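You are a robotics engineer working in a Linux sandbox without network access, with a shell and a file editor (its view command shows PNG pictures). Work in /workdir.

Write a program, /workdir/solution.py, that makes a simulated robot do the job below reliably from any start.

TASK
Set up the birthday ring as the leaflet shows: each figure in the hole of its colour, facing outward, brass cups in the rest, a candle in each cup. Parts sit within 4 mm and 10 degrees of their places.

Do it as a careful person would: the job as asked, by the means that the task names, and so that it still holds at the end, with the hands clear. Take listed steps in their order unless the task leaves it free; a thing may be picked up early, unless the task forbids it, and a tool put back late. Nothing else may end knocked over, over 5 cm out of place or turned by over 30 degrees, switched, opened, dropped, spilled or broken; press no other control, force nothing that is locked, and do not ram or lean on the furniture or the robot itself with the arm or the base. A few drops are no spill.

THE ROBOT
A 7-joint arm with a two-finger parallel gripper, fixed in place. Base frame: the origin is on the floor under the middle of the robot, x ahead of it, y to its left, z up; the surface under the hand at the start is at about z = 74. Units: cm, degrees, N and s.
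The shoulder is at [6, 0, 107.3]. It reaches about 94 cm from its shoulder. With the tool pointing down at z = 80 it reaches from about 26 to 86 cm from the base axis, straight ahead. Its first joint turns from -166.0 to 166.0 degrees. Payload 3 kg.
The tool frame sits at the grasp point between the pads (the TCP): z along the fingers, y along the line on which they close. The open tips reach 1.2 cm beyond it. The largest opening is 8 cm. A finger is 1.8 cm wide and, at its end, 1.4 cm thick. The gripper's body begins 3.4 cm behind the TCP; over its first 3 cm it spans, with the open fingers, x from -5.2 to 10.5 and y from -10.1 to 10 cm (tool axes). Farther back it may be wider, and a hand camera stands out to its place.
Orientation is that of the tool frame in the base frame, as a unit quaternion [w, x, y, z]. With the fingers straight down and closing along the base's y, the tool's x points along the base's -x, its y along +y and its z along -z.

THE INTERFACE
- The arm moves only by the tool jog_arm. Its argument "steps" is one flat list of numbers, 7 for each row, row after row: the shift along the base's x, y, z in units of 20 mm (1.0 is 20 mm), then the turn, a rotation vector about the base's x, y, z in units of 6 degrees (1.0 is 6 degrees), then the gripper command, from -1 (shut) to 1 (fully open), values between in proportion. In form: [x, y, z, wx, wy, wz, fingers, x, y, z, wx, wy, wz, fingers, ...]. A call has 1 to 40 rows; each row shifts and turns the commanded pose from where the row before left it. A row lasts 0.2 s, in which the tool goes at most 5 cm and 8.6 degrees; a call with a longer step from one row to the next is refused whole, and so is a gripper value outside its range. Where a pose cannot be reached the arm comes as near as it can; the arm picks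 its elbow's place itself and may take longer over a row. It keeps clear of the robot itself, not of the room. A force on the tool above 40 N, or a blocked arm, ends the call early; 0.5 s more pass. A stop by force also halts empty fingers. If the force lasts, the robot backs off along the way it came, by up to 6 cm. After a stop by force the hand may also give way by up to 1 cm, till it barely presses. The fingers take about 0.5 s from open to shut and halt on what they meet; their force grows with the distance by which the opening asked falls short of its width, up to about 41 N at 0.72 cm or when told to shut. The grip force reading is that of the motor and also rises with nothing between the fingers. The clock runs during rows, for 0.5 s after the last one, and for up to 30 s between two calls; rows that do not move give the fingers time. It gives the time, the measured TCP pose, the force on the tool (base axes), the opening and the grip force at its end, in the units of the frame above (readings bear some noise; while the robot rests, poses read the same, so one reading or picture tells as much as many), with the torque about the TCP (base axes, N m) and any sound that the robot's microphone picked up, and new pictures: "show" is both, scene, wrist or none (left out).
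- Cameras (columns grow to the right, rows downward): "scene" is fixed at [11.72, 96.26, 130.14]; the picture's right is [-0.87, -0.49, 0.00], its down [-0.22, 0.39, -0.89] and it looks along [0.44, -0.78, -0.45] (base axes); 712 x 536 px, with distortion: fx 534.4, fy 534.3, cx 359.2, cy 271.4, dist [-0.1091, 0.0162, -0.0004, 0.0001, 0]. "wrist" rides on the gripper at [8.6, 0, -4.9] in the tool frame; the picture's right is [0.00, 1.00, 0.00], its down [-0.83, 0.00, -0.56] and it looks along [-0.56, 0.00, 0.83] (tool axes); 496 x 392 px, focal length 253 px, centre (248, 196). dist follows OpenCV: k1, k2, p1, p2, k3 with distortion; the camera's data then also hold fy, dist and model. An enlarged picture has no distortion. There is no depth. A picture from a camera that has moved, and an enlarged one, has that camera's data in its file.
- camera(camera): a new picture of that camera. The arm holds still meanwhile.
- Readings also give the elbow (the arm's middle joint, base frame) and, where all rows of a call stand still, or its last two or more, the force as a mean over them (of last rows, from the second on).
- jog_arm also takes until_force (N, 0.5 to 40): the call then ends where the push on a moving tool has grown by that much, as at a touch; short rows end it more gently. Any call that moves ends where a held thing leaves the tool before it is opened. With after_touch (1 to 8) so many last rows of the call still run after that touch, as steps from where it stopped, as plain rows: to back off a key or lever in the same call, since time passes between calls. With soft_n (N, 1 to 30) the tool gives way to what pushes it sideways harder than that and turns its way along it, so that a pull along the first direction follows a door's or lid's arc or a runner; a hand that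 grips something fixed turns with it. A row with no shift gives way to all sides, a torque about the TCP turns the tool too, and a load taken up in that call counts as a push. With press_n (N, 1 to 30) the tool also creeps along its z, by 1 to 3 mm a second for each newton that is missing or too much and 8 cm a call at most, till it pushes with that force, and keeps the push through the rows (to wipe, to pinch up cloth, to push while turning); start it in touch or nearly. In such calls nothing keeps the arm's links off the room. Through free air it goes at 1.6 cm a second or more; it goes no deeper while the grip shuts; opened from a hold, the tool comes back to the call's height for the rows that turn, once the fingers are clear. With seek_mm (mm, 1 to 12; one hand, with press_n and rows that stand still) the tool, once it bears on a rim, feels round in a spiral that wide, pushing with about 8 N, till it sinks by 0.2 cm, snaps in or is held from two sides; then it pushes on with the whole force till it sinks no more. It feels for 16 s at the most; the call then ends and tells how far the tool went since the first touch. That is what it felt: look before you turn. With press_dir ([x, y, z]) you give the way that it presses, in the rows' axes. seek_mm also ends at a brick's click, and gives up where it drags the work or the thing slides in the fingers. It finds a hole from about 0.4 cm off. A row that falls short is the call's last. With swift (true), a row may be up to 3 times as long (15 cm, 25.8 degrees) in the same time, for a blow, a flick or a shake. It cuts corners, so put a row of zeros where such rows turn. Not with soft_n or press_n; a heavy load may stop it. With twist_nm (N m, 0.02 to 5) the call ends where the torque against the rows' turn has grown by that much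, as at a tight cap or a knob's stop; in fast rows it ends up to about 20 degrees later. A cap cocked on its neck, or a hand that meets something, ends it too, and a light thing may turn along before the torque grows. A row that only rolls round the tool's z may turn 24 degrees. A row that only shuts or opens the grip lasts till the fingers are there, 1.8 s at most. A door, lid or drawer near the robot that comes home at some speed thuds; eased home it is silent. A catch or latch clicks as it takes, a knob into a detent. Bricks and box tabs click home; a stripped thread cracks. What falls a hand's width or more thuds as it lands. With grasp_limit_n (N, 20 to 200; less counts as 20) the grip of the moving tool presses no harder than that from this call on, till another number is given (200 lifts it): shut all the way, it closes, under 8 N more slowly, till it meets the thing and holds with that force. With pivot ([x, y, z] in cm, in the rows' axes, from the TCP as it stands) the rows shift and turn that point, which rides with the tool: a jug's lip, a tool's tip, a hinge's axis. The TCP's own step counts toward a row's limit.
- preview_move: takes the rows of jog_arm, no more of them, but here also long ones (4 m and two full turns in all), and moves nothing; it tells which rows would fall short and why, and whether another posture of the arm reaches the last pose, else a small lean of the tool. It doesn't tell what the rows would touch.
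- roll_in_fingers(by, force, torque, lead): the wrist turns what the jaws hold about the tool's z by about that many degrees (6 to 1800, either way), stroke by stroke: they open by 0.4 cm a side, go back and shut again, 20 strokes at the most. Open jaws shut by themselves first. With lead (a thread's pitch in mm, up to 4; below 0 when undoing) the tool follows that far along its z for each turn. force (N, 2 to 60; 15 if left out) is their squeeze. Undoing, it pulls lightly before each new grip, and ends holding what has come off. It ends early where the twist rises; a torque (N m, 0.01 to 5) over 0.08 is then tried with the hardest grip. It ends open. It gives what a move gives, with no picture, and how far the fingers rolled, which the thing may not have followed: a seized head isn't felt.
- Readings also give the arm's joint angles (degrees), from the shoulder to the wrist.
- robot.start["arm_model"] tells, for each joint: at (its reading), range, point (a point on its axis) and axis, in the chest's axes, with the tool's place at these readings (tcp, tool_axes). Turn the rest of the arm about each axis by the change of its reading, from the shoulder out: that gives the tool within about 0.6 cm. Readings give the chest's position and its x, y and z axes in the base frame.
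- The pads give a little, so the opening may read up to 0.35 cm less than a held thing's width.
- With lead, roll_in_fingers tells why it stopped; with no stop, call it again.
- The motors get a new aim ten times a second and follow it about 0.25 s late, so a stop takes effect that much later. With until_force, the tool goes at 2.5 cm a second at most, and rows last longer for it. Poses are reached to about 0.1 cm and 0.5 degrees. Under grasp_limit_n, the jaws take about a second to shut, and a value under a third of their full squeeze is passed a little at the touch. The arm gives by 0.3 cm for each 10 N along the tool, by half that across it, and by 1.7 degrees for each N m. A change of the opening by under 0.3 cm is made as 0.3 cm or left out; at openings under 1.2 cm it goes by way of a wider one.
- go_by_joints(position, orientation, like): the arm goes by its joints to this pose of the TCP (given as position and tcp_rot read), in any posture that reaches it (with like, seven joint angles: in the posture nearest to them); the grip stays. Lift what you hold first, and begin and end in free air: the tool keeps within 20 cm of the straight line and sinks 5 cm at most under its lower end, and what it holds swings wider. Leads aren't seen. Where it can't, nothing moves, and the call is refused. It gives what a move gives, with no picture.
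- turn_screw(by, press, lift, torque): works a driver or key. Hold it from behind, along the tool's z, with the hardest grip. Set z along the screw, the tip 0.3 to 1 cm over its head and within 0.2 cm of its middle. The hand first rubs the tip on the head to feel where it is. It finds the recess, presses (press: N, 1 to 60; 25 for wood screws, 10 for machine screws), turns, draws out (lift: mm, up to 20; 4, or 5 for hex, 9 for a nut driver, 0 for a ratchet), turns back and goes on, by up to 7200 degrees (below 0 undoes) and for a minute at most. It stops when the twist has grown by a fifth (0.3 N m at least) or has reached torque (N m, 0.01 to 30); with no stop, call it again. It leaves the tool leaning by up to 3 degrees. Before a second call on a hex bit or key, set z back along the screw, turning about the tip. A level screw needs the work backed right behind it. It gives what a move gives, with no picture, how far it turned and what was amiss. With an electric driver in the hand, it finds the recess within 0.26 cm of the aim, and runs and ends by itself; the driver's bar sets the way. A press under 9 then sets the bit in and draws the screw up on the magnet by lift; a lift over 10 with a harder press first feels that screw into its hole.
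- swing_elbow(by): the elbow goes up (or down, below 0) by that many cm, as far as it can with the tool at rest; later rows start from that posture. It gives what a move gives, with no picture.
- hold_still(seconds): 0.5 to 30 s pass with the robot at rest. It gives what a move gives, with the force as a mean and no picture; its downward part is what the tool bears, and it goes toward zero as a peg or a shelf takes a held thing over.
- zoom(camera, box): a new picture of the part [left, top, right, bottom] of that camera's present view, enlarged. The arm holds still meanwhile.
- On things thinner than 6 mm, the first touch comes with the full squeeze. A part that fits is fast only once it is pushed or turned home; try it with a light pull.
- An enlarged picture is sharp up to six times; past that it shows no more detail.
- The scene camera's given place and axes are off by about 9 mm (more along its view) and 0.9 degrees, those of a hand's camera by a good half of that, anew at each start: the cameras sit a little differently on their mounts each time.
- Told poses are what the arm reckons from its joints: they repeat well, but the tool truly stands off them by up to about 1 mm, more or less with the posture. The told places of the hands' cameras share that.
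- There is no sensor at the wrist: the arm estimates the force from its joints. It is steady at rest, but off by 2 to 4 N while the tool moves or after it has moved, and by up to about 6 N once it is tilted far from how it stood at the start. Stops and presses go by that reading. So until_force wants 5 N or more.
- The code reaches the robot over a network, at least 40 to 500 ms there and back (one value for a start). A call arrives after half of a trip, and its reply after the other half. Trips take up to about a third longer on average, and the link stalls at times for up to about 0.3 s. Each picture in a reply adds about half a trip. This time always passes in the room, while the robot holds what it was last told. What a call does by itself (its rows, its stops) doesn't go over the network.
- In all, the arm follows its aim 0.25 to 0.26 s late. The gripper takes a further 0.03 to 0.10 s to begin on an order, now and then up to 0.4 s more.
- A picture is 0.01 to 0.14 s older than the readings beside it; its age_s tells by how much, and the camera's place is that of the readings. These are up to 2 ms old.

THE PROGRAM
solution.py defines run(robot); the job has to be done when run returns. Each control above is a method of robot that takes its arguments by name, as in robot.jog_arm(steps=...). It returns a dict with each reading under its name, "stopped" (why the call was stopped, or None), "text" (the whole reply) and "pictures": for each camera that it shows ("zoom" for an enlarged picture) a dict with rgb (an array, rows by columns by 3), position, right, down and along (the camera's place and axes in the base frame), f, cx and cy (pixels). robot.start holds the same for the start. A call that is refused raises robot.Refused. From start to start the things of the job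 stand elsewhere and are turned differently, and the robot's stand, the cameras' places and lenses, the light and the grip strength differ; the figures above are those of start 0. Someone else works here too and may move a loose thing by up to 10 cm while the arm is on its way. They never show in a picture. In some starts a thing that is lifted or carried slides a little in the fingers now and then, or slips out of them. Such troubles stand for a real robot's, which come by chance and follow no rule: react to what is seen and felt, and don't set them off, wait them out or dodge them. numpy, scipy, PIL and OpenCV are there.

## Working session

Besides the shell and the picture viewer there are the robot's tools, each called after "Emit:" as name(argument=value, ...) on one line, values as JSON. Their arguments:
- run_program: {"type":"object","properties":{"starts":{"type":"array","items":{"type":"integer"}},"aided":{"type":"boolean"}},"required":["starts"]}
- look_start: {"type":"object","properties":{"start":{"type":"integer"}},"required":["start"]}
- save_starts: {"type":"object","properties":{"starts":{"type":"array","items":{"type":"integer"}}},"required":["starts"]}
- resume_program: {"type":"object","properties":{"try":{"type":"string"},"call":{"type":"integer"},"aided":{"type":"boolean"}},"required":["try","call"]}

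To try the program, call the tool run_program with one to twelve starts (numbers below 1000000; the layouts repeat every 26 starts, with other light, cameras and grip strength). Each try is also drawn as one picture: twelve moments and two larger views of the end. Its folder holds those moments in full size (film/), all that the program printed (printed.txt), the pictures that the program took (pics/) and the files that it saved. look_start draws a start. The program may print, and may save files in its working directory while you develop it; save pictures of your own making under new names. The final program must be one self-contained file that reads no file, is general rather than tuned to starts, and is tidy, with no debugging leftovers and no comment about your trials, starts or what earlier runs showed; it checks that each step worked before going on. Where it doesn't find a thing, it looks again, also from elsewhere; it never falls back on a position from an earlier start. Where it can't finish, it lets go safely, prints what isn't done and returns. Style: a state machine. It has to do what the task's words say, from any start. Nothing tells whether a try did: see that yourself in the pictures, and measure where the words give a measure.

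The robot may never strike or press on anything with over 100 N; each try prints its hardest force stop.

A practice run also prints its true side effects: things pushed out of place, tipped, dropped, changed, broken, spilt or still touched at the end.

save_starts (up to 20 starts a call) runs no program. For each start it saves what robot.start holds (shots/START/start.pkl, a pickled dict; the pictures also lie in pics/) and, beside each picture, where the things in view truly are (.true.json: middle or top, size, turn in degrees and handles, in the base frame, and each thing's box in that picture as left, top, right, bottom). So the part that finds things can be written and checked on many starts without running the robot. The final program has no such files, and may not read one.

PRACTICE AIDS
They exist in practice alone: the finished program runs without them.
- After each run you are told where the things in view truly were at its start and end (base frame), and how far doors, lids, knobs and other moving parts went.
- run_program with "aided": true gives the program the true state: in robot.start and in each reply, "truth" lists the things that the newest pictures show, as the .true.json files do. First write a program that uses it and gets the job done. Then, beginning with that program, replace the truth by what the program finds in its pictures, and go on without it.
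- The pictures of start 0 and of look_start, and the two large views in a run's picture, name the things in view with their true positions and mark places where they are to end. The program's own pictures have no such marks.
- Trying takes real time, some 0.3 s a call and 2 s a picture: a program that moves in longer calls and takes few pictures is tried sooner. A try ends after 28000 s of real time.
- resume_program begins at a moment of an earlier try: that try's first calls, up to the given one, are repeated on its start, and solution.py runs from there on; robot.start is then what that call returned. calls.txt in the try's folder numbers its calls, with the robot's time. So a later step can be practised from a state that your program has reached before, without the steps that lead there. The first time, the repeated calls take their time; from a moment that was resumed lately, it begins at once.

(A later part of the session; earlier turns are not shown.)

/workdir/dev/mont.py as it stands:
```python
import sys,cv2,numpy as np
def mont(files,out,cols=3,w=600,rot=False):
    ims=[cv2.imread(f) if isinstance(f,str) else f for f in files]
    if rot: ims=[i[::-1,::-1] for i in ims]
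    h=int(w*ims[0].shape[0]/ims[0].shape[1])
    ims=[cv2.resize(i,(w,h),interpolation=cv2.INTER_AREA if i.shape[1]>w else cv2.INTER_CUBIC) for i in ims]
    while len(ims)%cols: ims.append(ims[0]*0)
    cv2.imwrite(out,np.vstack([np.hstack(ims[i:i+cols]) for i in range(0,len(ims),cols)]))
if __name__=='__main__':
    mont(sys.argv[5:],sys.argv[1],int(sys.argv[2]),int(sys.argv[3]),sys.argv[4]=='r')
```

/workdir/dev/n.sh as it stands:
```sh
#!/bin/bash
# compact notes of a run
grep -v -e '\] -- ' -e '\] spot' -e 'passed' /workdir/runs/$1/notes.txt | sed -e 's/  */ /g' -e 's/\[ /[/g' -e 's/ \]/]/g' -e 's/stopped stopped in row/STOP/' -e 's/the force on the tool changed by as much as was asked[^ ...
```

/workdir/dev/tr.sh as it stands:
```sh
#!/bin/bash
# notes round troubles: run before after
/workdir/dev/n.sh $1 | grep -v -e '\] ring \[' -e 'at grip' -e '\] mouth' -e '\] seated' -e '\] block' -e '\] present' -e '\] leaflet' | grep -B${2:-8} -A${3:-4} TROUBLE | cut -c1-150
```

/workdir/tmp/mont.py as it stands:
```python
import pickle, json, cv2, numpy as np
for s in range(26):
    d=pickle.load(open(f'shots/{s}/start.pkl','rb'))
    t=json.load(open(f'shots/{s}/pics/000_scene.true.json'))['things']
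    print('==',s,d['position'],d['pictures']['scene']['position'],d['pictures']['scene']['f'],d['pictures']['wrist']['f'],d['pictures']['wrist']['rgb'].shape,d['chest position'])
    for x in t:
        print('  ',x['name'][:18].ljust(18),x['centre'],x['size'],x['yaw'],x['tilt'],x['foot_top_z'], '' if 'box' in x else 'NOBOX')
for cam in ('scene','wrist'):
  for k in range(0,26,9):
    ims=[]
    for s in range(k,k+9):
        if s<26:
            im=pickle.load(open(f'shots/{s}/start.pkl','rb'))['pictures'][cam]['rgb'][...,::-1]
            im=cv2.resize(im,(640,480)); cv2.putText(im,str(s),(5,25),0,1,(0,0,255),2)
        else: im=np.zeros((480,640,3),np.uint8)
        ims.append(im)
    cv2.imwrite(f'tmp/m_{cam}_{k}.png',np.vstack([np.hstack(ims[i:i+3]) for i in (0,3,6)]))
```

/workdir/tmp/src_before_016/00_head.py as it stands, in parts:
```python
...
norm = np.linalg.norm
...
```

Emit:
run_program(starts=[106,108,111,112,113,118,119,123,126,129], aided=false)

```text
start 106: the program ran to its end; ended at 579 s after 392 calls; force stops 0; side effects: none; picture: runs/016_start106/film.png
truly, at the start (base frame, cm): birthday ring middle [70.7, -0.4, 75.0], turned 88.0 degrees; wooden number middle [73.3, 20.4, 77.9], turned 46.0 degrees; wooden tree middle [56.1, 45.2, 77.9], turned 86.0 degrees; wooden toadstool middle [74.6, 45.7, 77.2], turned -2.0 degrees; wooden heart middle [72.9, 33.5, 77.3], turned 127.0 degrees; wooden star middle [46.1, 27.1, 77.5], turned -127.0 degrees; brass cup middle [47.6, -36.2, 75.6], turned -142.0 degrees; beeswax candle middle [64.3, -19.3, 79.0], turned -90.0 degrees; brass cup middle [46.3, -20.8, 75.6], turned 48.0 degrees; beeswax candle middle [64.3, -25.1, 79.0], turned -90.0 degrees; brass cup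 middle [73.4, -23.9, 75.6], turned 8.0 degrees; beeswax candle middle [64.3, -30.9, 79.0], turned -90.0 degrees; brass cup middle [82.1, -34.9, 75.6], turned -65.0 degrees; beeswax candle middle [64.3, -36.7, 79.0], turned -90.0 degrees; figure block middle [60.5, 27.0, 75.0], turned -90.0 degrees
truly, at the end (base frame, cm): birthday ring middle [70.7, -0.4, 75.0], turned 89.0 degrees; wooden number middle [80.6, -1.2, 78.5], turned 88.0 degrees; wooden tree middle [61.4, 3.3, 78.5], turned 68.0 degrees; wooden toadstool middle [72.6, 9.4, 77.8], turned 169.0 degrees; wooden heart middle [72.2, -10.3, 77.9], turned 9.0 degrees; wooden star middle [61.2, -3.5, 78.1], turned 109.0 degrees; brass cup middle [78.2, -7.0, 76.2], turned -169.0 degrees; beeswax candle middle [78.5, 5.8, 80.8], turned -67.0 degrees; brass cup middle [66.0, 8.4, 76.2], turned 73.0 degrees; beeswax candle middle [66.0, 8.4, 80.8], turned -62.0 degrees; brass cup middle [78.5, 5.8, 76.2], turned -14.0 degrees; beeswax candle middle [65.5, -8.9, 80.8], turned -77.0 degrees; brass cup middle [65.5, -8.9, 76.2], turned -112.0 degrees; beeswax candle middle [78.2, -7.0, 80.8], turned -56.0 degrees; leaflet middle [95.4, -0.5, 87.3], turned -90.0 degrees; candle block middle [60.5, -28.0, 75.0], turned -90.0 degrees
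The ring is set up.

start 108: the program ran to its end; ended at 585 s after 392 calls; force stops 0; side effects: none; picture: runs/016_start108/film.png
truly, at the start (base frame, cm): birthday ring middle [65.1, 16.2, 75.0], turned -88.0 degrees; wooden number middle [43.8, 53.4, 77.9], turned 179.0 degrees; wooden tree middle [69.9, 45.1, 77.9], turned -168.0 degrees; wooden toadstool middle [66.2, 61.1, 77.2], turned -153.0 degrees; wooden heart middle [76.8, 34.6, 77.3], turned 111.0 degrees; wooden star middle [48.5, 40.9, 77.5], turned -25.0 degrees; brass cup middle [39.9, -22.7, 75.6], turned 116.0 degrees; beeswax candle middle [64.3, -4.3, 79.0], turned -90.0 degrees; brass cup middle [45.6, -19.5, 75.6], turned 167.0 degrees; beeswax candle middle [64.3, -10.1, 79.0], turned -90.0 degrees; brass cup middle [77.7, -15.5, 75.6], turned -46.0 degrees; beeswax candle middle [64.3, -15.9, 79.0], turned -90.0 degrees; brass cup middle [40.2, -7.2, 75.6], turned 24.0 degrees; beeswax candle middle [64.3, -21.7, 79.0], turned -90.0 degrees; figure block middle [61.8, 41.9, 75.0], turned -90.0 degrees; candle block middle [60.5, -13.0, 75.0], turned -90.0 degrees
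truly, at the end (base frame, cm): birthday ring middle [65.1, 16.2, 75.0], turned -88.0 degrees; wooden number middle [55.1, 16.3, 78.5], turned -88.0 degrees; wooden tree middle [74.6, 13.1, 78.5], turned -108.0 degrees; wooden toadstool middle [63.7, 6.3, 77.8], turned 172.0 degrees; wooden heart middle [63.0, 26.0, 77.9], turned -168.0 degrees; wooden star middle [74.4, 20.0, 78.1], turned -68.0 degrees; brass cup middle [57.2, 22.3, 76.2], turned 18.0 degrees; beeswax candle middle [57.6, 9.5, 80.8], turned -78.0 degrees; brass cup middle [69.8, 25.1, 76.2], turned 169.0 degrees; beeswax candle middle [70.5, 7.7, 80.8], turned -73.0 degrees; brass cup middle [70.5, 7.7, 76.2], turned 1.0 degrees; beeswax candle middle [69.8, 25.1, 80.8], turned -58.0 degrees; brass cup middle [57.7, 9.5, 76.2], turned 34.0 degrees; beeswax candle middle [57.2, 22.3, 80.8], turned -53.0 degrees; leaflet middle [92.3, 23.2, 87.3], turned -96.0 degrees; candle block middle [60.5, -13.0, 75.0], turned -90.0 degrees
The ring is set up.

start 111: the program ran to its end; ended at 623 s after 402 calls; force stops 0; side effects: none; picture: runs/016_start111/film.png
truly, at the start (base frame, cm): birthday ring middle [64.0, 14.9, 75.0], turned -91.0 degrees; wooden number middle [79.6, 39.6, 77.9], turned 63.0 degrees; wooden tree middle [38.1, 39.6, 77.9], turned 155.0 degrees; wooden toadstool middle [50.4, 40.7, 77.2], turned -57.0 degrees; wooden heart middle [72.0, 33.0, 77.3], turned 137.0 degrees; wooden star middle [42.6, 49.1, 77.5], turned 61.0 degrees; brass cup middle [53.2, -28.3, 75.6], turned -1.0 degrees; beeswax candle middle [64.3, -4.3, 79.0], turned -90.0 degrees; brass cup middle [82.2, -26.3, 75.6], turned -69.0 degrees; beeswax candle middle [64.3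, -10.1, 79.0], turned -90.0 degrees; brass cup middle [73.2, -5.7, 75.6], turned 97.0 degrees; beeswax candle middle [64.3, -15.9, 79.0], turned -90.0 degrees; brass cup middle [43.1, -15.6, 75.6], turned -38.0 degrees; beeswax candle middle [64.3, -21.7, 79.0], turned -90.0 degrees; figure block middle [60.5, 42.0, 75.0], turned -90.0 degrees
truly, at the end (base frame, cm): birthday ring middle [64.0, 14.9, 75.0], turned -91.0 degrees; wooden number middle [53.9, 15.6, 78.5], turned -92.0 degrees; wooden tree middle [73.3, 11.2, 78.5], turned 68.0 degrees; wooden toadstool middle [62.0, 5.1, 77.8], turned -11.0 degrees; wooden heart middle [62.5, 24.8, 77.9], turned -171.0 degrees; wooden star middle [73.5, 18.1, 78.1], turned 109.0 degrees; brass cup middle [69.1, 23.4, 76.2], turned 101.0 degrees; beeswax candle middle [56.2, 8.7, 80.8], turned -82.0 degrees; brass cup middle [56.5, 21.5, 76.2], turned 40.0 degrees; beeswax candle middle [68.8, 6.0, 80.8], turned -76.0 degrees; brass cup middle [56.2, 8.7, 76.2], turned -93.0 degrees; beeswax candle middle [69.1, 23.4, 80.8], turned -61.0 degrees; brass cup middle [68.8, 6.1, 76.2], turned 35.0 degrees; beeswax candle middle [56.5, 21.5, 80.8], turned -41.0 degrees; leaflet middle [93.0, 20.4, 87.3], turned -90.0 degrees; candle block middle [60.5, -13.0, 75.0], turned -90.0 degrees
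The ring is set up.

start 112: the program ran to its end; ended at 651 s after 391 calls; force stops 0; side effects: none; picture: runs/016_start112/film.png
truly, at the start (base frame, cm): birthday ring middle [68.6, 19.5, 75.0], turned -1.0 degrees; wooden number middle [74.4, 44.8, 77.9], turned 89.0 degrees; wooden tree middle [46.2, 25.1, 77.9], turned 22.0 degrees; wooden toadstool middle [50.6, 60.4, 77.2], turned -42.0 degrees; wooden heart middle [38.7, 38.2, 77.3], turned -151.0 degrees; wooden star middle [65.9, 60.8, 77.5], turned -163.0 degrees; brass cup middle [55.7, -27.0, 75.6], turned -45.0 degrees; beeswax candle middle [64.3, 0.7, 79.0], turned -90.0 degrees; brass cup middle [48.0, 0.5, 75.6], turned -101.0 degrees; beeswax candle middle [64.3, -5.1, 79.0], turned -90.0 degrees; brass cup middle [70.8, -20.9, 75.6], turned 136.0 degrees; beeswax candle middle [64.3, -10.9, 79.0], turned -90.0 degrees; brass cup middle [75.7, 0.2, 75.6], turned -131.0 degrees; beeswax candle middle [64.3, -16.7, 79.0], turned -90.0 degrees; figure block middle [60.5, 47.0, 75.0], turned -90.0 degrees
truly, at the end (base frame, cm): birthday ring middle [68.6, 19.5, 75.0], turned -1.0 degrees; wooden number middle [68.0, 9.5, 78.5], turned -1.0 degrees; wooden tree middle [72.2, 28.9, 78.5], turned -21.0 degrees; wooden toadstool middle [78.5, 17.7, 77.8], turned -100.0 degrees; wooden heart middle [58.8, 17.9, 77.9], turned 99.0 degrees; wooden star middle [65.3, 29.0, 78.1], turned 20.0 degrees; brass cup middle [62.1, 11.9, 76.2], turned 93.0 degrees; beeswax candle middle [75.0, 11.8, 80.8], turned -81.0 degrees; brass cup middle [77.3, 24.5, 76.2], turned -42.0 degrees; beeswax candle middle [77.3, 24.5, 80.8], turned -61.0 degrees; brass cup middle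 [60.0, 24.6, 76.2], turned -178.0 degrees; beeswax candle middle [60.0, 24.5, 80.8], turned -61.0 degrees; brass cup middle [75.0, 11.8, 76.2], turned 131.0 degrees; beeswax candle middle [62.1, 11.9, 80.8], turned -55.0 degrees; leaflet middle [94.5, 15.9, 87.3], turned -92.0 degrees; candle block middle [60.5, -8.0, 75.0], turned -90.0 degrees
The ring is set up.

start 113: the program ran to its end; ended at 774 s after 531 calls; force stops 0; side effects: none; picture: runs/016_start113/film.png
truly, at the start (base frame, cm): birthday ring middle [61.3, 10.0, 75.0], turned -5.0 degrees; wooden number middle [61.4, 53.9, 77.9], turned -179.0 degrees; wooden tree middle [74.6, 39.2, 77.9], turned -170.0 degrees; wooden toadstool middle [74.7, 45.2, 77.2], turned -65.0 degrees; wooden heart middle [39.6, 16.9, 77.3], turned -43.0 degrees; wooden star middle [68.8, 31.6, 77.5], turned 13.0 degrees; brass cup middle [68.6, -28.7, 75.6], turned 126.0 degrees; beeswax candle middle [58.5, -8.4, 79.0], turned -87.0 degrees; brass cup middle [65.8, -35.5, 75.6], turned -144.0 degrees; beeswax candle middle [58.9, -14.2, 79.0], turned -87.0 degrees; brass cup middle [76.7, -26.8, 75.6], turned -108.0 degrees; beeswax candle middle [59.2, -20.0, 79.0], turned -87.0 degrees; brass cup middle [79.7, -18.7, 75.6], turned -43.0 degrees; beeswax candle middle [59.6, -25.8, 79.0], turned -87.0 degrees; candle block middle [55.3, -17.3, 75.0], turned -87.0 degrees
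truly, at the end (base frame, cm): birthday ring middle [61.3, 10.0, 75.0], turned -5.0 degrees; wooden number middle [60.0, 0.0, 78.5], turned -5.0 degrees; wooden tree middle [65.5, 19.1, 78.5], turned 156.0 degrees; wooden toadstool middle [71.0, 7.4, 77.8], turned -104.0 degrees; wooden heart middle [51.3, 9.1, 77.9], turned -85.0 degrees; wooden star middle [58.6, 19.6, 78.1], turned 15.0 degrees; brass cup middle [54.3, 2.9, 76.2], turned 144.0 degrees; beeswax candle middle [67.0, 1.8, 80.8], turned -81.0 degrees; brass cup middle [53.0, 15.7, 76.2], turned -148.0 degrees; beeswax candle middle [70.3, 14.2, 80.8], turned -57.0 degrees; brass cup middle [70.3, 14.2, 76.2], turned -23.0 degrees; beeswax candle middle [53.0, 15.7, 80.8], turned -43.0 degrees; brass cup middle [67.1, 1.8, 76.2], turned -9.0 degrees; beeswax candle middle [54.2, 2.9, 80.8], turned -55.0 degrees; leaflet middle [88.2, 11.0, 87.3], turned -89.0 degrees; candle block middle [55.2, -17.3, 75.0], turned -87.0 degrees
carry: a swing was stopped
carry: a move was stopped
approach: the cup is not seen where it was
approach: the cup is not seen where it was
The ring is set up.

start 118: the program ran to its end; ended at 674 s after 394 calls; force stops 0; side effects: none; picture: runs/016_start118/film.png
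truly, at the start (base frame, cm): birthday ring middle [67.4, 20.4, 75.0], turned -94.0 degrees; wooden number middle [36.9, 30.8, 77.9], turned -48.0 degrees; wooden tree middle [47.3, 52.0, 77.9], turned 177.0 degrees; wooden toadstool middle [76.9, 51.3, 77.2], turned 2.0 degrees; wooden heart middle [45.9, 17.9, 77.3], turned -103.0 degrees; wooden star middle [72.6, 39.9, 77.5], turned 2.0 degrees; brass cup middle [49.0, -25.2, 75.6], turned 21.0 degrees; beeswax candle middle [62.7, 1.3, 79.0], turned -89.0 degrees; brass cup middle [43.7, 10.8, 75.6], turned 8.0 degrees; beeswax candle middle [62.8, -4.5, 79.0], turned -89.0 degrees; brass cup middle [79.0, -15.0, 75.6], turned 66.0 degrees; beeswax candle middle [62.9, -10.3, 79.0], turned -89.0 degrees; brass cup middle [69.5, -8.3, 75.6], turned -129.0 degrees; beeswax candle middle [63.0, -16.1, 79.0], turned -89.0 degrees; figure block middle [60.5, 47.0, 75.0], turned -90.0 degrees
truly, at the end (base frame, cm): birthday ring middle [67.4, 20.4, 75.0], turned -94.0 degrees; wooden number middle [57.5, 21.6, 78.5], turned -94.0 degrees; wooden tree middle [76.6, 16.4, 78.5], turned -114.0 degrees; wooden toadstool middle [65.1, 10.8, 77.8], turned 166.0 degrees; wooden heart middle [66.4, 30.4, 77.9], turned -174.0 degrees; wooden star middle [77.1, 23.2, 78.1], turned -74.0 degrees; brass cup middle [60.2, 27.3, 76.2], turned 154.0 degrees; beeswax candle middle [59.4, 14.5, 80.8], turned -83.0 degrees; brass cup middle [59.4, 14.5, 76.2], turned -62.0 degrees; beeswax candle middle [71.9, 11.4, 80.8], turned -77.0 degrees; brass cup middle [73.0, 28.7, 76.2], turned -179.0 degrees; beeswax candle middle [73.0, 28.7, 80.8], turned -63.0 degrees; brass cup middle [71.9, 11.5, 76.2], turned -118.0 degrees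; beeswax candle middle [60.2, 27.3, 80.8], turned -43.0 degrees; leaflet middle [93.6, 14.0, 87.3], turned -88.0 degrees; candle block middle [59.1, -7.4, 75.0], turned -89.0 degrees
The ring is set up.

start 119: the program ran to its end; ended at 723 s after 389 calls; force stops 0; side effects: none; picture: runs/016_start119/film.png
truly, at the start (base frame, cm): birthday ring middle [69.3, 10.4, 75.0], turned -94.0 degrees; wooden number middle [77.7, 30.9, 77.9], turned 41.0 degrees; wooden tree middle [80.0, 39.9, 77.9], turned 19.0 degrees; wooden toadstool middle [46.7, 26.3, 77.2], turned 72.0 degrees; wooden heart middle [72.3, 51.7, 77.3], turned -158.0 degrees; wooden star middle [41.7, 37.3, 77.5], turned -106.0 degrees; brass cup middle [46.7, -34.0, 75.6], turned -100.0 degrees; beeswax candle middle [66.7, -8.2, 79.0], turned -89.0 degrees; brass cup middle [52.6, -13.4, 75.6], turned 77.0 degrees; beeswax candle middle [66.8, -14.0, 79.0], turned -89.0 degrees; brass cup middle [76.3, -32.5, 75.6], turned 133.0 degrees; beeswax candle middle [67.0, -19.8, 79.0], turned -89.0 degrees; brass cup middle [46.8, -22.7, 75.6], turned -136.0 degrees; beeswax candle middle [67.1, -25.6, 79.0], turned -89.0 degrees; candle block middle [63.1, -17.0, 75.0], turned -89.0 degrees
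truly, at the end (base frame, cm): birthday ring middle [69.3, 10.4, 75.0], turned -94.0 degrees; wooden number middle [59.4, 11.6, 78.5], turned -94.0 degrees; wooden tree middle [78.5, 6.4, 78.5], turned 66.0 degrees; wooden toadstool middle [67.0, 0.7, 77.8], turned -14.0 degrees; wooden heart middle [68.3, 20.4, 77.9], turned 6.0 degrees; wooden star middle [78.9, 13.3, 78.1], turned -74.0 degrees; brass cup middle [62.1, 17.4, 76.2], turned 23.0 degrees; beeswax candle middle [61.3, 4.5, 80.8], turned -83.0 degrees; brass cup middle [61.3, 4.5, 76.2], turned 22.0 degrees; beeswax candle middle [73.7, 1.5, 80.8], turned -93.0 degrees; brass cup middle [74.9, 18.7, 76.2], turned 114.0 degrees; beeswax candle middle [75.0, 18.7, 80.8], turned -48.0 degrees; brass cup middle [73.7, 1.4, 76.2], turned -80.0 degrees; beeswax candle middle [62.2, 17.4, 80.8], turned -43.0 degrees; leaflet middle [95.4, 9.5, 87.3], turned -90.0 degrees; candle block middle [63.1, -17.0, 75.0], turned -89.0 degrees
The ring is set up.

start 123: the program ran to its end; ended at 709 s after 431 calls; force stops 0; side effects: none; picture: runs/016_start123/film.png
truly, at the start (base frame, cm): birthday ring middle [65.7, 8.8, 75.0], turned -83.0 degrees; wooden number middle [73.8, 30.4, 77.9], turned 158.0 degrees; wooden tree middle [52.6, 55.1, 77.9], turned 170.0 degrees; wooden toadstool middle [46.9, 46.0, 77.2], turned -41.0 degrees; wooden heart middle [78.8, 45.8, 77.3], turned -44.0 degrees; wooden star middle [43.1, 28.2, 77.5], turned 23.0 degrees; brass cup middle [43.5, 16.0, 75.6], turned -109.0 degrees; beeswax candle middle [64.3, -9.3, 79.0], turned -90.0 degrees; brass cup middle [72.8, -12.2, 75.6], turned 160.0 degrees; beeswax candle middle [64.3, -15.1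, 79.0], turned -90.0 degrees; brass cup middle [42.2, -0.8, 75.6], turned 45.0 degrees; beeswax candle middle [64.3, -20.9, 79.0], turned -90.0 degrees; brass cup middle [49.6, -24.8, 75.6], turned -38.0 degrees; beeswax candle middle [64.3, -26.7, 79.0], turned -90.0 degrees; figure block middle [60.5, 37.0, 75.0], turned -90.0 degrees
truly, at the end (base frame, cm): birthday ring middle [65.7, 8.8, 75.0], turned -83.0 degrees; wooden number middle [55.8, 8.1, 78.5], turned -83.0 degrees; wooden tree middle [75.5, 6.5, 78.5], turned 77.0 degrees; wooden toadstool middle [65.1, -1.2, 77.8], turned -3.0 degrees; wooden heart middle [62.8, 18.3, 77.9], turned 17.0 degrees; wooden star middle [74.6, 13.3, 78.1], turned -63.0 degrees; brass cup middle [71.7, 0.7, 76.2], turned -87.0 degrees; beeswax candle middle [58.8, 1.5, 80.8], turned -74.0 degrees; brass cup middle [58.8, 1.5, 76.2], turned 148.0 degrees; beeswax candle middle [71.7, 0.7, 80.8], turned -84.0 degrees; brass cup middle [69.7, 17.9, 76.2], turned 36.0 degrees; beeswax candle middle [69.7, 17.9, 80.8], turned -53.0 degrees; brass cup middle [57.4, 14.2, 76.2], turned -146.0 degrees; beeswax candle middle [57.4, 14.2, 80.8], turned -48.0 degrees; leaflet middle [92.3, 17.0, 87.3], turned -90.0 degrees; candle block middle [60.5, -18.0, 75.0], turned -90.0 degrees
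The ring is set up.

start 126: the program ran to its end; ended at 737 s after 406 calls; force stops 0; side effects: none; picture: runs/016_start126/film.png
truly, at the start (base frame, cm): birthday ring middle [52.3, -39.9, 75.0], turned -135.0 degrees; wooden number middle [74.2, -1.3, 77.9], turned -127.0 degrees; wooden tree middle [56.0, -8.9, 77.9], turned 39.0 degrees; wooden toadstool middle [71.1, -32.5, 77.2], turned -34.0 degrees; wooden heart middle [52.6, -14.9, 77.3], turned 116.0 degrees; wooden star middle [88.0, -27.8, 77.5], turned 31.0 degrees; brass cup middle [43.4, -24.5, 75.6], turned 165.0 degrees; beeswax candle middle [38.9, -52.0, 79.0], turned -135.0 degrees; brass cup middle [41.9, -62.5, 75.6], turned -71.0 degrees; beeswax candle middle [34.8, -56.1, 79.0], turned -135.0 degrees; brass cup middle [24.4, -70.9, 75.6], turned -2.0 degrees; beeswax candle middle [30.7, -60.2, 79.0], turned -135.0 degrees; brass cup middle [28.7, -44.0, 75.6], turned 112.0 degrees; beeswax candle middle [26.6, -64.3, 79.0], turned -135.0 degrees; candle block middle [30.1, -55.5, 75.0], turned -135.0 degrees
truly, at the end (base frame, cm): birthday ring middle [52.3, -39.9, 75.0], turned -135.0 degrees; wooden number middle [45.6, -32.6, 78.5], turned -135.0 degrees; wooden tree middle [56.6, -49.0, 78.5], turned 25.0 degrees; wooden toadstool middle [44.2, -45.7, 77.8], turned 126.0 degrees; wooden heart middle [58.0, -31.7, 77.9], turned 145.0 degrees; wooden star middle [61.4, -44.1, 78.1], turned 66.0 degrees; brass cup middle [42.4, -39.1, 76.2], turned 100.0 degrees; beeswax candle middle [42.4, -39.1, 80.8], turned -125.0 degrees; brass cup middle [61.9, -37.3, 76.2], turned -69.0 degrees; beeswax candle middle [49.7, -49.6, 80.8], turned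 -135.0 degrees; brass cup middle [51.4, -30.0, 76.2], turned -57.0 degrees; beeswax candle middle [61.9, -37.3, 80.8], turned -105.0 degrees; brass cup middle [49.7, -49.6, 76.2], turned 113.0 degrees; beeswax candle middle [51.4, -30.0, 80.8], turned -100.0 degrees; leaflet middle [69.0, -62.6, 87.3], turned -133.0 degrees; candle block middle [30.1, -55.5, 75.0], turned -135.0 degrees
approach: the cup is not seen where it was
The ring is set up.

start 129: the program ran to its end; ended at 651 s after 422 calls; force stops 0; side effects: none; picture: runs/016_start129/film.png
truly, at the start (base frame, cm): birthday ring middle [63.6, 12.6, 75.0], turned -91.0 degrees; wooden number middle [73.4, 28.6, 77.9], turned 169.0 degrees; wooden tree middle [73.0, 37.9, 77.9], turned -117.0 degrees; wooden toadstool middle [74.3, 52.3, 77.2], turned 44.0 degrees; wooden heart middle [41.0, 23.4, 77.3], turned -128.0 degrees; wooden star middle [47.0, 54.3, 77.5], turned -172.0 degrees; brass cup middle [49.7, -34.3, 75.6], turned 112.0 degrees; beeswax candle middle [65.8, -5.8, 79.0], turned -89.0 degrees; brass cup middle [76.9, -8.1, 75.6], turned -137.0 degrees; beeswax candle middle [65.9, -11.6, 79.0], turned -89.0 degrees; brass cup middle [45.5, 11.3, 75.6], turned -106.0 degrees; beeswax candle middle [66.0, -17.4, 79.0], turned -89.0 degrees; brass cup middle [41.9, -14.6, 75.6], turned 58.0 degrees; beeswax candle middle [66.2, -23.2, 79.0], turned -89.0 degrees; candle block middle [62.2, -14.6, 75.0], turned -89.0 degrees
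truly, at the end (base frame, cm): birthday ring middle [63.6, 12.6, 75.0], turned -91.0 degrees; wooden number middle [53.6, 13.2, 78.5], turned -91.0 degrees; wooden tree middle [72.9, 8.9, 78.5], turned -110.0 degrees; wooden toadstool middle [61.7, 2.7, 77.8], turned 169.0 degrees; wooden heart middle [62.0, 22.5, 77.9], turned -171.0 degrees; wooden star middle [73.1, 15.8, 78.1], turned -71.0 degrees; brass cup middle [56.1, 19.1, 76.2], turned 28.0 degrees; beeswax candle middle [55.8, 6.3, 80.8], turned -80.0 degrees; brass cup middle [68.4, 3.8, 76.2], turned -92.0 degrees; beeswax candle middle [68.4, 3.9, 80.8], turned -75.0 degrees; brass cup middle [55.8, 6.3, 76.2], turned 168.0 degrees; beeswax candle middle [68.8, 21.1, 80.8], turned -60.0 degrees; brass cup middle [68.8, 21.1, 76.2], turned 57.0 degrees; beeswax candle middle [56.1, 19.1, 80.8], turned -40.0 degrees; leaflet middle [88.0, 26.0, 87.3], turned -90.0 degrees; candle block middle [62.2, -14.6, 75.0], turned -89.0 degrees
carry: a move was stopped
The ring is set up.
```

```bash
cd /workdir; ls runs/016_start113; cat runs/016_start113/printed.txt | cut -c1-200; for r in 113 126 129; do echo == $r; dev/tr.sh 016_start$r 5 5; done; for r in runs/016*; do tail -1 $r/notes.txt; done
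```

```text
calls.txt
film
film.png
log.pkl
notes.txt
pics
printed.txt
solution.py
states.pkl
carry: a swing was stopped
carry: a move was stopped
approach: the cup is not seen where it was
approach: the cup is not seen where it was
The ring is set up.
== 113
[204] plan cup [68.5 -28.66 75.63] 0.52 [1.8 4.5 0. 1.] tilt 0.52 0.0 True
[211] pre 0.89 [0.03 -0.03 -0.05 -0.16 -0.53 -0.]
[213] width 1.71 1.8
[214] goal True [70.29 14.15 74.65] 0.01 0.27
[216] stopped the held thing left the tool; the commanded pose is now the measured one [73.17, -5.22, 87.67] [1.5, 10.7, 1.9] 0.0
[216] TROUBLE a swing was stopped
[227] plan cup [76.57 -26.82 75.58] 0.59 [1.8 4.5 0. 1.] tilt 0.59 0.0 True
[232] pre 0.88 [0.06 -0.04 -0.02 -0.02 -0.65 -0.]
[234] width 1.78 1.8
[235] goal True [70.29 14.15 74.65] 0.01 0.21
[242] hold 0.99 [-0.04 -0.02 0.01 0.14 0.07 -0.]
--
[285] plan cup [63.65 -22.73 75.29] 66.33 [3.22 4.5 4.48 0.] tilt 0.0 66.33 False
[290] pre 0.89 [0.03 -0.04 -0.03 -0.55 0.59 -0.12]
[292] width 2.7 3.22
[293] goal False [52.56 -39.62 74.81] 65.5 0.96
[294] STOP 5: the held thing left the tool; the commanded pose is now the measured one [64.26, -22.78, 84.83] [1.8, 0.6, 1.3] 0.0
[294] TROUBLE a move was stopped
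[305] found cup 0.72 [82.64 -20.09 75.56] 117.64 50.04 False
[305] plan cup [82.82 -20.18 75.56] 62.2 [1.8 3. 2.75 1.] tilt 13.71 65.0 True
[312] pre 0.37 [-0.3 0.01 0.02 -2.59 2.48 -6.79]
[312] TROUBLE the cup is not seen where it was
[323] found cup 0.82 [82.77 -20.19 75.46] 117.41 110.42 False
[323] plan cup [82.78 -20.19 75.42] 117.22 [3.29 6. 4. 1.] tilt 22.78 140.0 False
[329] pre 0.91 [0.04 0.09 -0.1 -1.92 -0.69 -3.97]
[330] STOP 11: force [82.76, -20.18, 75.52] [0.1, -0.6, 2.8] 6.0
[331] width 2.94 3.29
--
[346] hold 0.84 [0.02 -0. -0.01 -0.62 -0.01 -0.29]
[346] align [-0.02 -0. -0.06 -0.35 -0.68 -0.68]
[351] check 0.91 [49.74 128.82]
[351] plan cup [40.95 -45.19 75.57] 128.83 [1.8 4.5 0.75 1.] tilt 8.83 120.0 False
[359] pre 0.57 [0.75 0.05 0.01 5.9 12.95 17.54]
[359] TROUBLE the cup is not seen where it was
[370] found cup 0.75 [41.07 -45.04 75.26] 108.17 169.63 True
[370] plan cup [41.07 -45.04 75.26] 108.17 [1.8 4.5 0.3 1.] tilt 1.83 110.0 False
[375] pre 0.89 [-0.08 -0.09 0.06 -0.41 -0.22 -0.95]
[377] width 1.71 1.8
[378] goal False [46.22 -46.5 74.76] 64.4 45.8
== 126
[201] STOP 11: force [42.36, -39.22, 77.89] [1.7, -0.9, 1.3] 1.72
[201] insert [0.04 -0. -0.06 0.12 -0.16 0.13]
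[205] check 0.91 [0.06 0.24]
[205] plan cup [28.61 -44.18 75.58] 0.8 [1.8 4.5 0. 1.] tilt 5.8 5.0 True
[212] pre 0.0 [0.02 0.12 0. 0.03 -0.04 -0.]
[212] TROUBLE the cup is not seen where it was
[223] found cup 0.92 [34.47 -38.17 75.55] 0.45 -0.0 False
[223] plan cup [34.47 -38.17 75.49] 0.81 [1.8 4.5 0. 1.] tilt 4.86 5.0 True
[228] pre 0.93 [0.03 0.01 0.11 0.4 -0.47 0.01]
[230] width 1.72 1.8
[231] goal True [49.71 -49.71 74.7] 0.01 5.09
== 129
[84] plan tree [72.97 38.03 77.96] 0.48 [1.19 4. 0. 1.] tilt 5.48 5.0 True
[91] pre 0.95 [-0.02 -0.11 0.03 -0.15 0.35 -0.57]
[93] width 1.19 1.19
[94] goal True [72.94 8.99 74.77] 0.0 4.86
[95] STOP 5: the held thing left the tool; the commanded pose is now the measured one [72.83, 37.98, 89.6] [-2.0, -0.3, -0.4] 0.0
[95] TROUBLE a move was stopped
[106] found tree 0.98 [72.68 38.19 77.96] 0.26 62.83 False
[106] plan tree [72.68 38.19 77.96] 0.26 [1.19 4. 0. 1.] tilt 19.93 20.0 True
[112] pre 0.92 [0.04 -0.06 0.01 0.4 -0.32 0.05]
[114] width 1.19 1.19
[115] goal True [72.94 8.99 74.77] 0.0 19.89
[392] real 886.89 cpu 58.13
[392] real 940.25 cpu 58.71
[402] real 904.1 cpu 52.18
[391] real 986.59 cpu 57.49
[531] real 1084.37 cpu 76.91
[394] real 1017.84 cpu 54.66
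[389] real 1061.52 cpu 53.96
[431] real 1025.56 cpu 53.05
[406] real 993.53 cpu 53.27
[422] real 983.25 cpu 58.13
```

View /workdir/runs/016_start113/film.png

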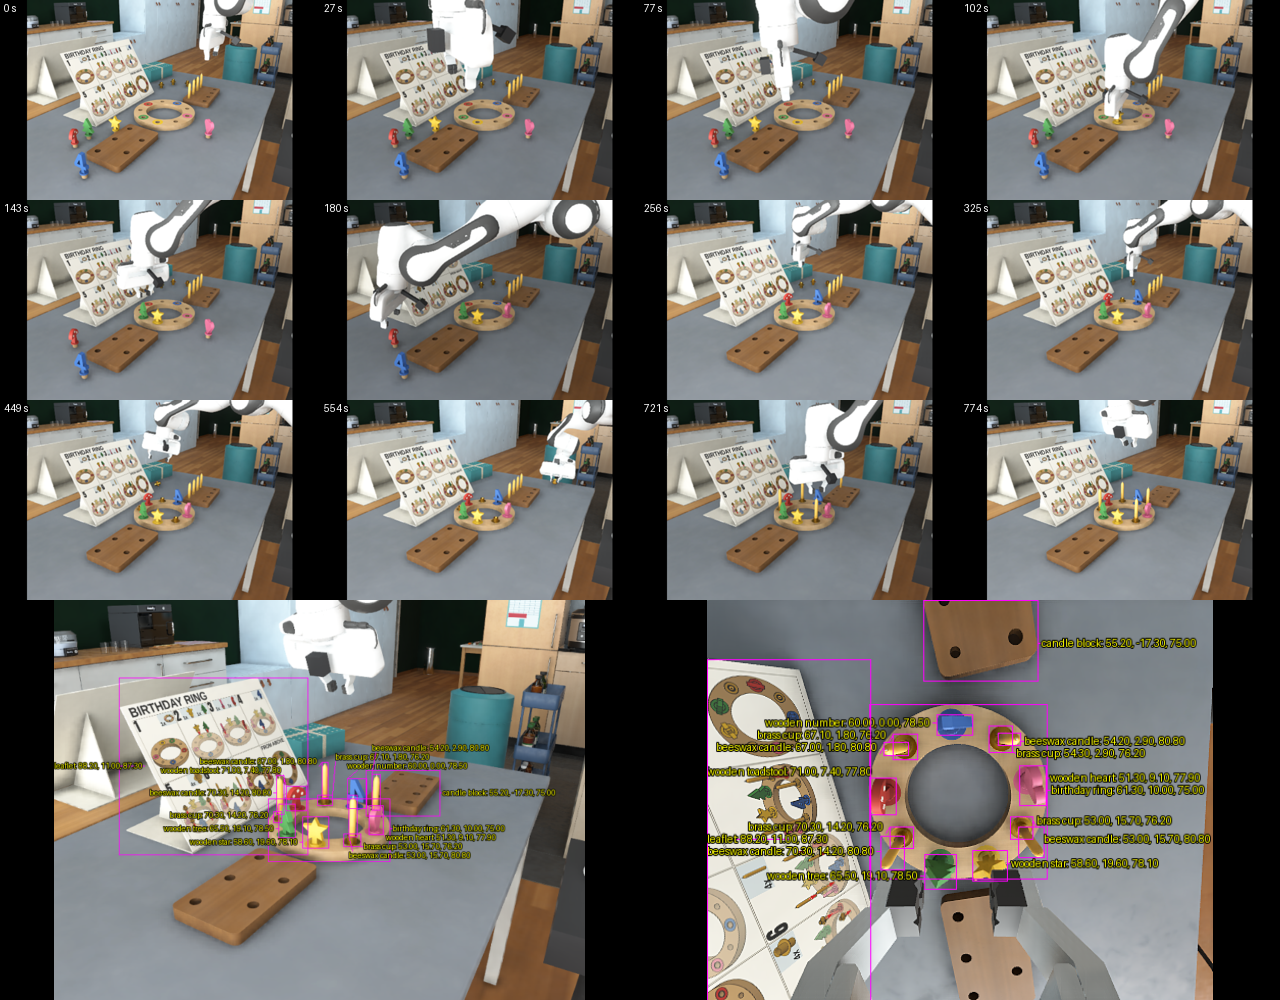

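```bash
cd /workdir && cat > dev/judge.py <<'P'
"""reads lines: start ringx ringy ringyaw | number x y z yaw | tree.. | toadstool | heart | star | cups x y z *4 | candles x y z *4"""
import sys,re,numpy as np
H=dict(number=0,toadstool=2,tree=4,star=5,heart=7); ZZ=dict(number=78.5,tree=78.5,toadstool=77.8,heart=77.9,star=78.1,cup=76.2,candle=80.8)
for line in sys.stdin:
    if not line.strip(): continue
    g=[[float(v) for v in p.split()] for p in line.split('|')]
    st,rx,ry,yaw=g[0]; hole=lambda k:np.array([rx,ry])+10*np.array([np.cos(np.radians(yaw-90+40*k)),np.sin(np.radians(yaw-90+40*k))])
    ds,As=[],[]
    for name,(x,y,z,t) in zip(['number','tree','toadstool','heart','star'],g[1:6]):
        p=hole(H[name])-(0.49*np.array([np.cos(np.radians(yaw)),np.sin(np.radians(yaw))]) if name=='number' else 0); per=360 if name=='number' else 180
        ds.append(np.linalg.norm([x-p[0],y-p[1],z-ZZ[name]])); As.append(abs((t-yaw-40*H[name]+per/2)%per-per/2))
    for name,v in (('cup',g[6]),('candle',g[7])):
        v=np.reshape(v,(4,3))
        for k in (1,3,6,8): ds.append(np.linalg.norm(v-[*hole(k),ZZ[name]],axis=1).min())
    print(int(st),'worst %.1f mm, %.0f deg'%(10*max(ds),max(As)),'OK' if max(ds)<0.4 and max(As)<10 else 'FAIL')
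P
python3 dev/judge.py <<'E'
106 70.7 -0.4 89|80.6 -1.2 78.5 88|61.4 3.3 78.5 68|72.6 9.4 77.8 169|72.2 -10.3 77.9 9|61.2 -3.5 78.1 109|78.2 -7 76.2 66 8.4 76.2 78.5 5.8 76.2 65.5 -8.9 76.2|78.5 5.8 80.8 66 8.4 80.8 65.5 -8.9 80.8 78.2 -7 80.8
108 65.1 16.2 -88|55.1 16.3 78.5 -88|74.6 13.1 78.5 -108|63.7 6.3 77.8 172|63 26 77.9 -168|74.4 20 78.1 -68|57.2 22.3 76.2 69.8 25.1 76.2 70.5 7.7 76.2 57.7 9.5 76.2|57.6 9.5 80.8 70.5 7.7 80.8 69.8 25.1 80.8 57.2 22.3 80.8
111 64 14.9 -91|53.9 15.6 78.5 -92|73.3 11.2 78.5 68|62 5.1 77.8 -11|62.5 24.8 77.9 -171|73.5 18.1 78.1 109|69.1 23.4 76.2 56.5 21.5 76.2 56.2 8.7 76.2 68.8 6.1 76.2|56.2 8.7 80.8 68.8 6 80.8 69.1 23.4 80.8 56.5 21.5 80.8
112 68.6 19.5 -1|68 9.5 78.5 -1|72.2 28.9 78.5 -21|78.5 17.7 77.8 -100|58.8 17.9 77.9 99|65.3 29 78.1 20|62.1 11.9 76.2 77.3 24.5 76.2 60 24.6 76.2 75 11.8 76.2|75 11.8 80.8 77.3 24.5 80.8 60 24.5 80.8 62.1 11.9 80.8
113 61.3 10 -5|60 0 78.5 -5|65.5 19.1 78.5 156|71 7.4 77.8 -104|51.3 9.1 77.9 -85|58.6 19.6 78.1 15|54.3 2.9 76.2 53 15.7 76.2 70.3 14.2 76.2 67.1 1.8 76.2|67 1.8 80.8 70.3 14.2 80.8 53 15.7 80.8 54.2 2.9 80.8
118 67.4 20.4 -94|57.5 21.6 78.5 -94|76.6 16.4 78.5 -114|65.1 10.8 77.8 166|66.4 30.4 77.9 -174|77.1 23.2 78.1 -74|60.2 27.3 76.2 59.4 14.5 76.2 73 28.7 76.2 71.9 11.5 76.2|59.4 14.5 80.8 71.9 11.4 80.8 73 28.7 80.8 60.2 27.3 80.8
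119 69.3 10.4 -94|59.4 11.6 78.5 -94|78.5 6.4 78.5 66|67 0.7 77.8 -14|68.3 20.4 77.9 6|78.9 13.3 78.1 -74|62.1 17.4 76.2 61.3 4.5 76.2 74.9 18.7 76.2 73.7 1.4 76.2|61.3 4.5 80.8 73.7 1.5 80.8 75 18.7 80.8 62.2 17.4 80.8
123 65.7 8.8 -83|55.8 8.1 78.5 -83|75.5 6.5 78.5 77|65.1 -1.2 77.8 -3|62.8 18.3 77.9 17|74.6 13.3 78.1 -63|71.7 0.7 76.2 58.8 1.5 76.2 69.7 17.9 76.2 57.4 14.2 76.2|58.8 1.5 80.8 71.7 0.7 80.8 69.7 17.9 80.8 57.4 14.2 80.8
126 52.3 -39.9 -135|45.6 -32.6 78.5 -135|56.6 -49 78.5 25|44.2 -45.7 77.8 126|58 -31.7 77.9 145|61.4 -44.1 78.1 66|42.4 -39.1 76.2 61.9 -37.3 76.2 51.4 -30 76.2 49.7 -49.6 76.2|42.4 -39.1 80.8 49.7 -49.6 80.8 61.9 -37.3 80.8 51.4 -30 80.8
129 63.6 12.6 -91|53.6 13.2 78.5 -91|72.9 8.9 78.5 -110|61.7 2.7 77.8 169|62 22.5 77.9 -171|73.1 15.8 78.1 -71|56.1 19.1 76.2 68.4 3.8 76.2 55.8 6.3 76.2 68.8 21.1 76.2|55.8 6.3 80.8 68.4 3.9 80.8 68.8 21.1 80.8 56.1 19.1 80.8
E
cat dev/common.py
```

```text
106 worst 1.6 mm, 1 deg OK
108 worst 1.0 mm, 0 deg OK
111 worst 1.6 mm, 1 deg OK
112 worst 1.6 mm, 1 deg OK
113 worst 1.3 mm, 1 deg OK
118 worst 1.6 mm, 0 deg OK
119 worst 1.4 mm, 0 deg OK
123 worst 1.4 mm, 0 deg OK
126 worst 1.2 mm, 1 deg OK
129 worst 1.2 mm, 1 deg OK
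import sys,pickle,json,glob,time,os; sys.path.insert(0,'dev')
from mont import mont
def note(*a): pass
for _f in sorted(glob.glob('src/*.py')): exec(compile(open(_f).read(),_f,'exec'))
np.set_printoptions(suppress=True,precision=2,linewidth=200)
def load(run):
    f=open(glob.glob('runs/'+run)[0]+'/log.pkl','rb'); out=[]
    while True:
        try: out.append(pickle.load(f))
        except EOFError: return out
def truths(L):
    out=[]
    for l in L:
        if isinstance(l[2],dict):
            for t in l[2].get('truth',[]):
                if not any(o['name']==t['name'] and norm(np.subtract(o['centre'],t['centre']))<1 for o in out): out.append(t)
    return out
def overlay(v,things,k=1):
    im=cv2.resize(v.rgb[...,::-1],None,fx=k,fy=k,interpolation=cv2.INTER_CUBIC)
    for s,A in things:
        a,b=s.contour(apply(inv(A),v.eye),True)
        for u in v.project(apply(A,a)):
            if abs(u).max()<3000: cv2.circle(im,tuple(np.round(((u+.5)*k-.5)*8).astype(int)),7,(255,255,0),-1,16,3)
    return im
import re
def calib(run):
    """mount, gains, ring of a run, and the log indexed by call number"""
    L=[l for l in load(run) if not isinstance(l[2],str)]
    txt=open(glob.glob('runs/'+run)[0]+'/notes.txt').read()
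    a=int(re.findall(r'\[(\d+)\] -- calibrate',txt)[-1]); b=int(re.findall(r'\[(\d+)\] calibration',txt)[-1])
    vs=[View(l[2]['pictures']['zoom'],np.eye(4),np.ones(3),8) for l in L[a+1:b+1] if l[0]=='zoom']
    m,ring=calibrate(vs,76.06); g=colour_gains(vs,ring)
    def view(n):
        w=[l[2]['gripper_width'] for l in L[:n] if 'gripper_width' in l[2]][-1]
        return View(L[n][2]['pictures']['zoom'],m,g,w)
    return L,view,ring
def zooms(L,a,b): return [i for i in range(a,min(b+1,len(L))) if L[i][0]=='zoom']
def crop(v,p,r=3,size=160,things=()):
    c=v.project(np.array(p,float)); s=size/(2*r*v.focal/v.depth(np.array(p,float)))
    im=cv2.warpAffine(np.ascontiguousarray(v.rgb[...,::-1]),np.c_[np.eye(2)*s,size/2-c*s],(size,size),flags=cv2.INTER_CUBIC)
    for sh,A in things:
        for u in v.project(v.outline(sh,A,())[0]): cv2.circle(im,tuple(np.round(((u-c)*s+size/2)*8).astype(int)),7,(255,255,0),-1,16,3)
    return im
SH={s.name:s for s in PARTS}
def truepose(t,sh):
    R=turn(Z,t['yaw']); return shift(t['centre']-apply(R,sh.middle))@R
def dots(v,sh,p,k=2,things=()):
    pts,out=v.outline(sh,p,things); off,gr=v.edges(pts,out,0.11 if sh is CUP else 0.25); good=abs(off)<0.7+0.045*norm(gr,axis=1)
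    im=cv2.resize(v.rgb[...,::-1],None,fx=k,fy=k,interpolation=cv2.INTER_CUBIC)
    for u,a in zip(v.project(pts),good): cv2.circle(im,tuple(np.round((u+.5)*k).astype(int)),2,(255,255,0) if a else (0,0,255),-1)
    return im
def states(run):
    f=open(f'runs/{run}/states.pkl','rb'); out=[]
    while True:
        try: out.append(pickle.load(f))
        except EOFError: return out
def mkthing(t):
    name,pose,hole,boxes=t
    sh=SH.get(name) or {'ring':RING,'leaflet':LEAFLET}.get(name) or slab(name,*(boxes[0][1]-boxes[0][0]))
    x=Thing(sh,pose.copy()); x.hole=hole; return x
def mkworld(s):
    T=[mkthing(t) for t in s['things']]; w=World(T[0].pose); w.table=s['table']; w.border=s['border']; w.spots=s['spots']
    w.parts=[t for t in T if t.shape in PARTS]; w.fixtures=[t for t in T[1:] if t.shape not in PARTS]; return w
def rawview(L,n,s):
    return (L[n][2]['pictures']['zoom'],s['mount'],s['gains'],[l[2]['gripper_width'] for l in L[:n] if 'gripper_width' in l[2]][-1])
def log(run): return [l for l in load(run) if not isinstance(l[2],str)]
```

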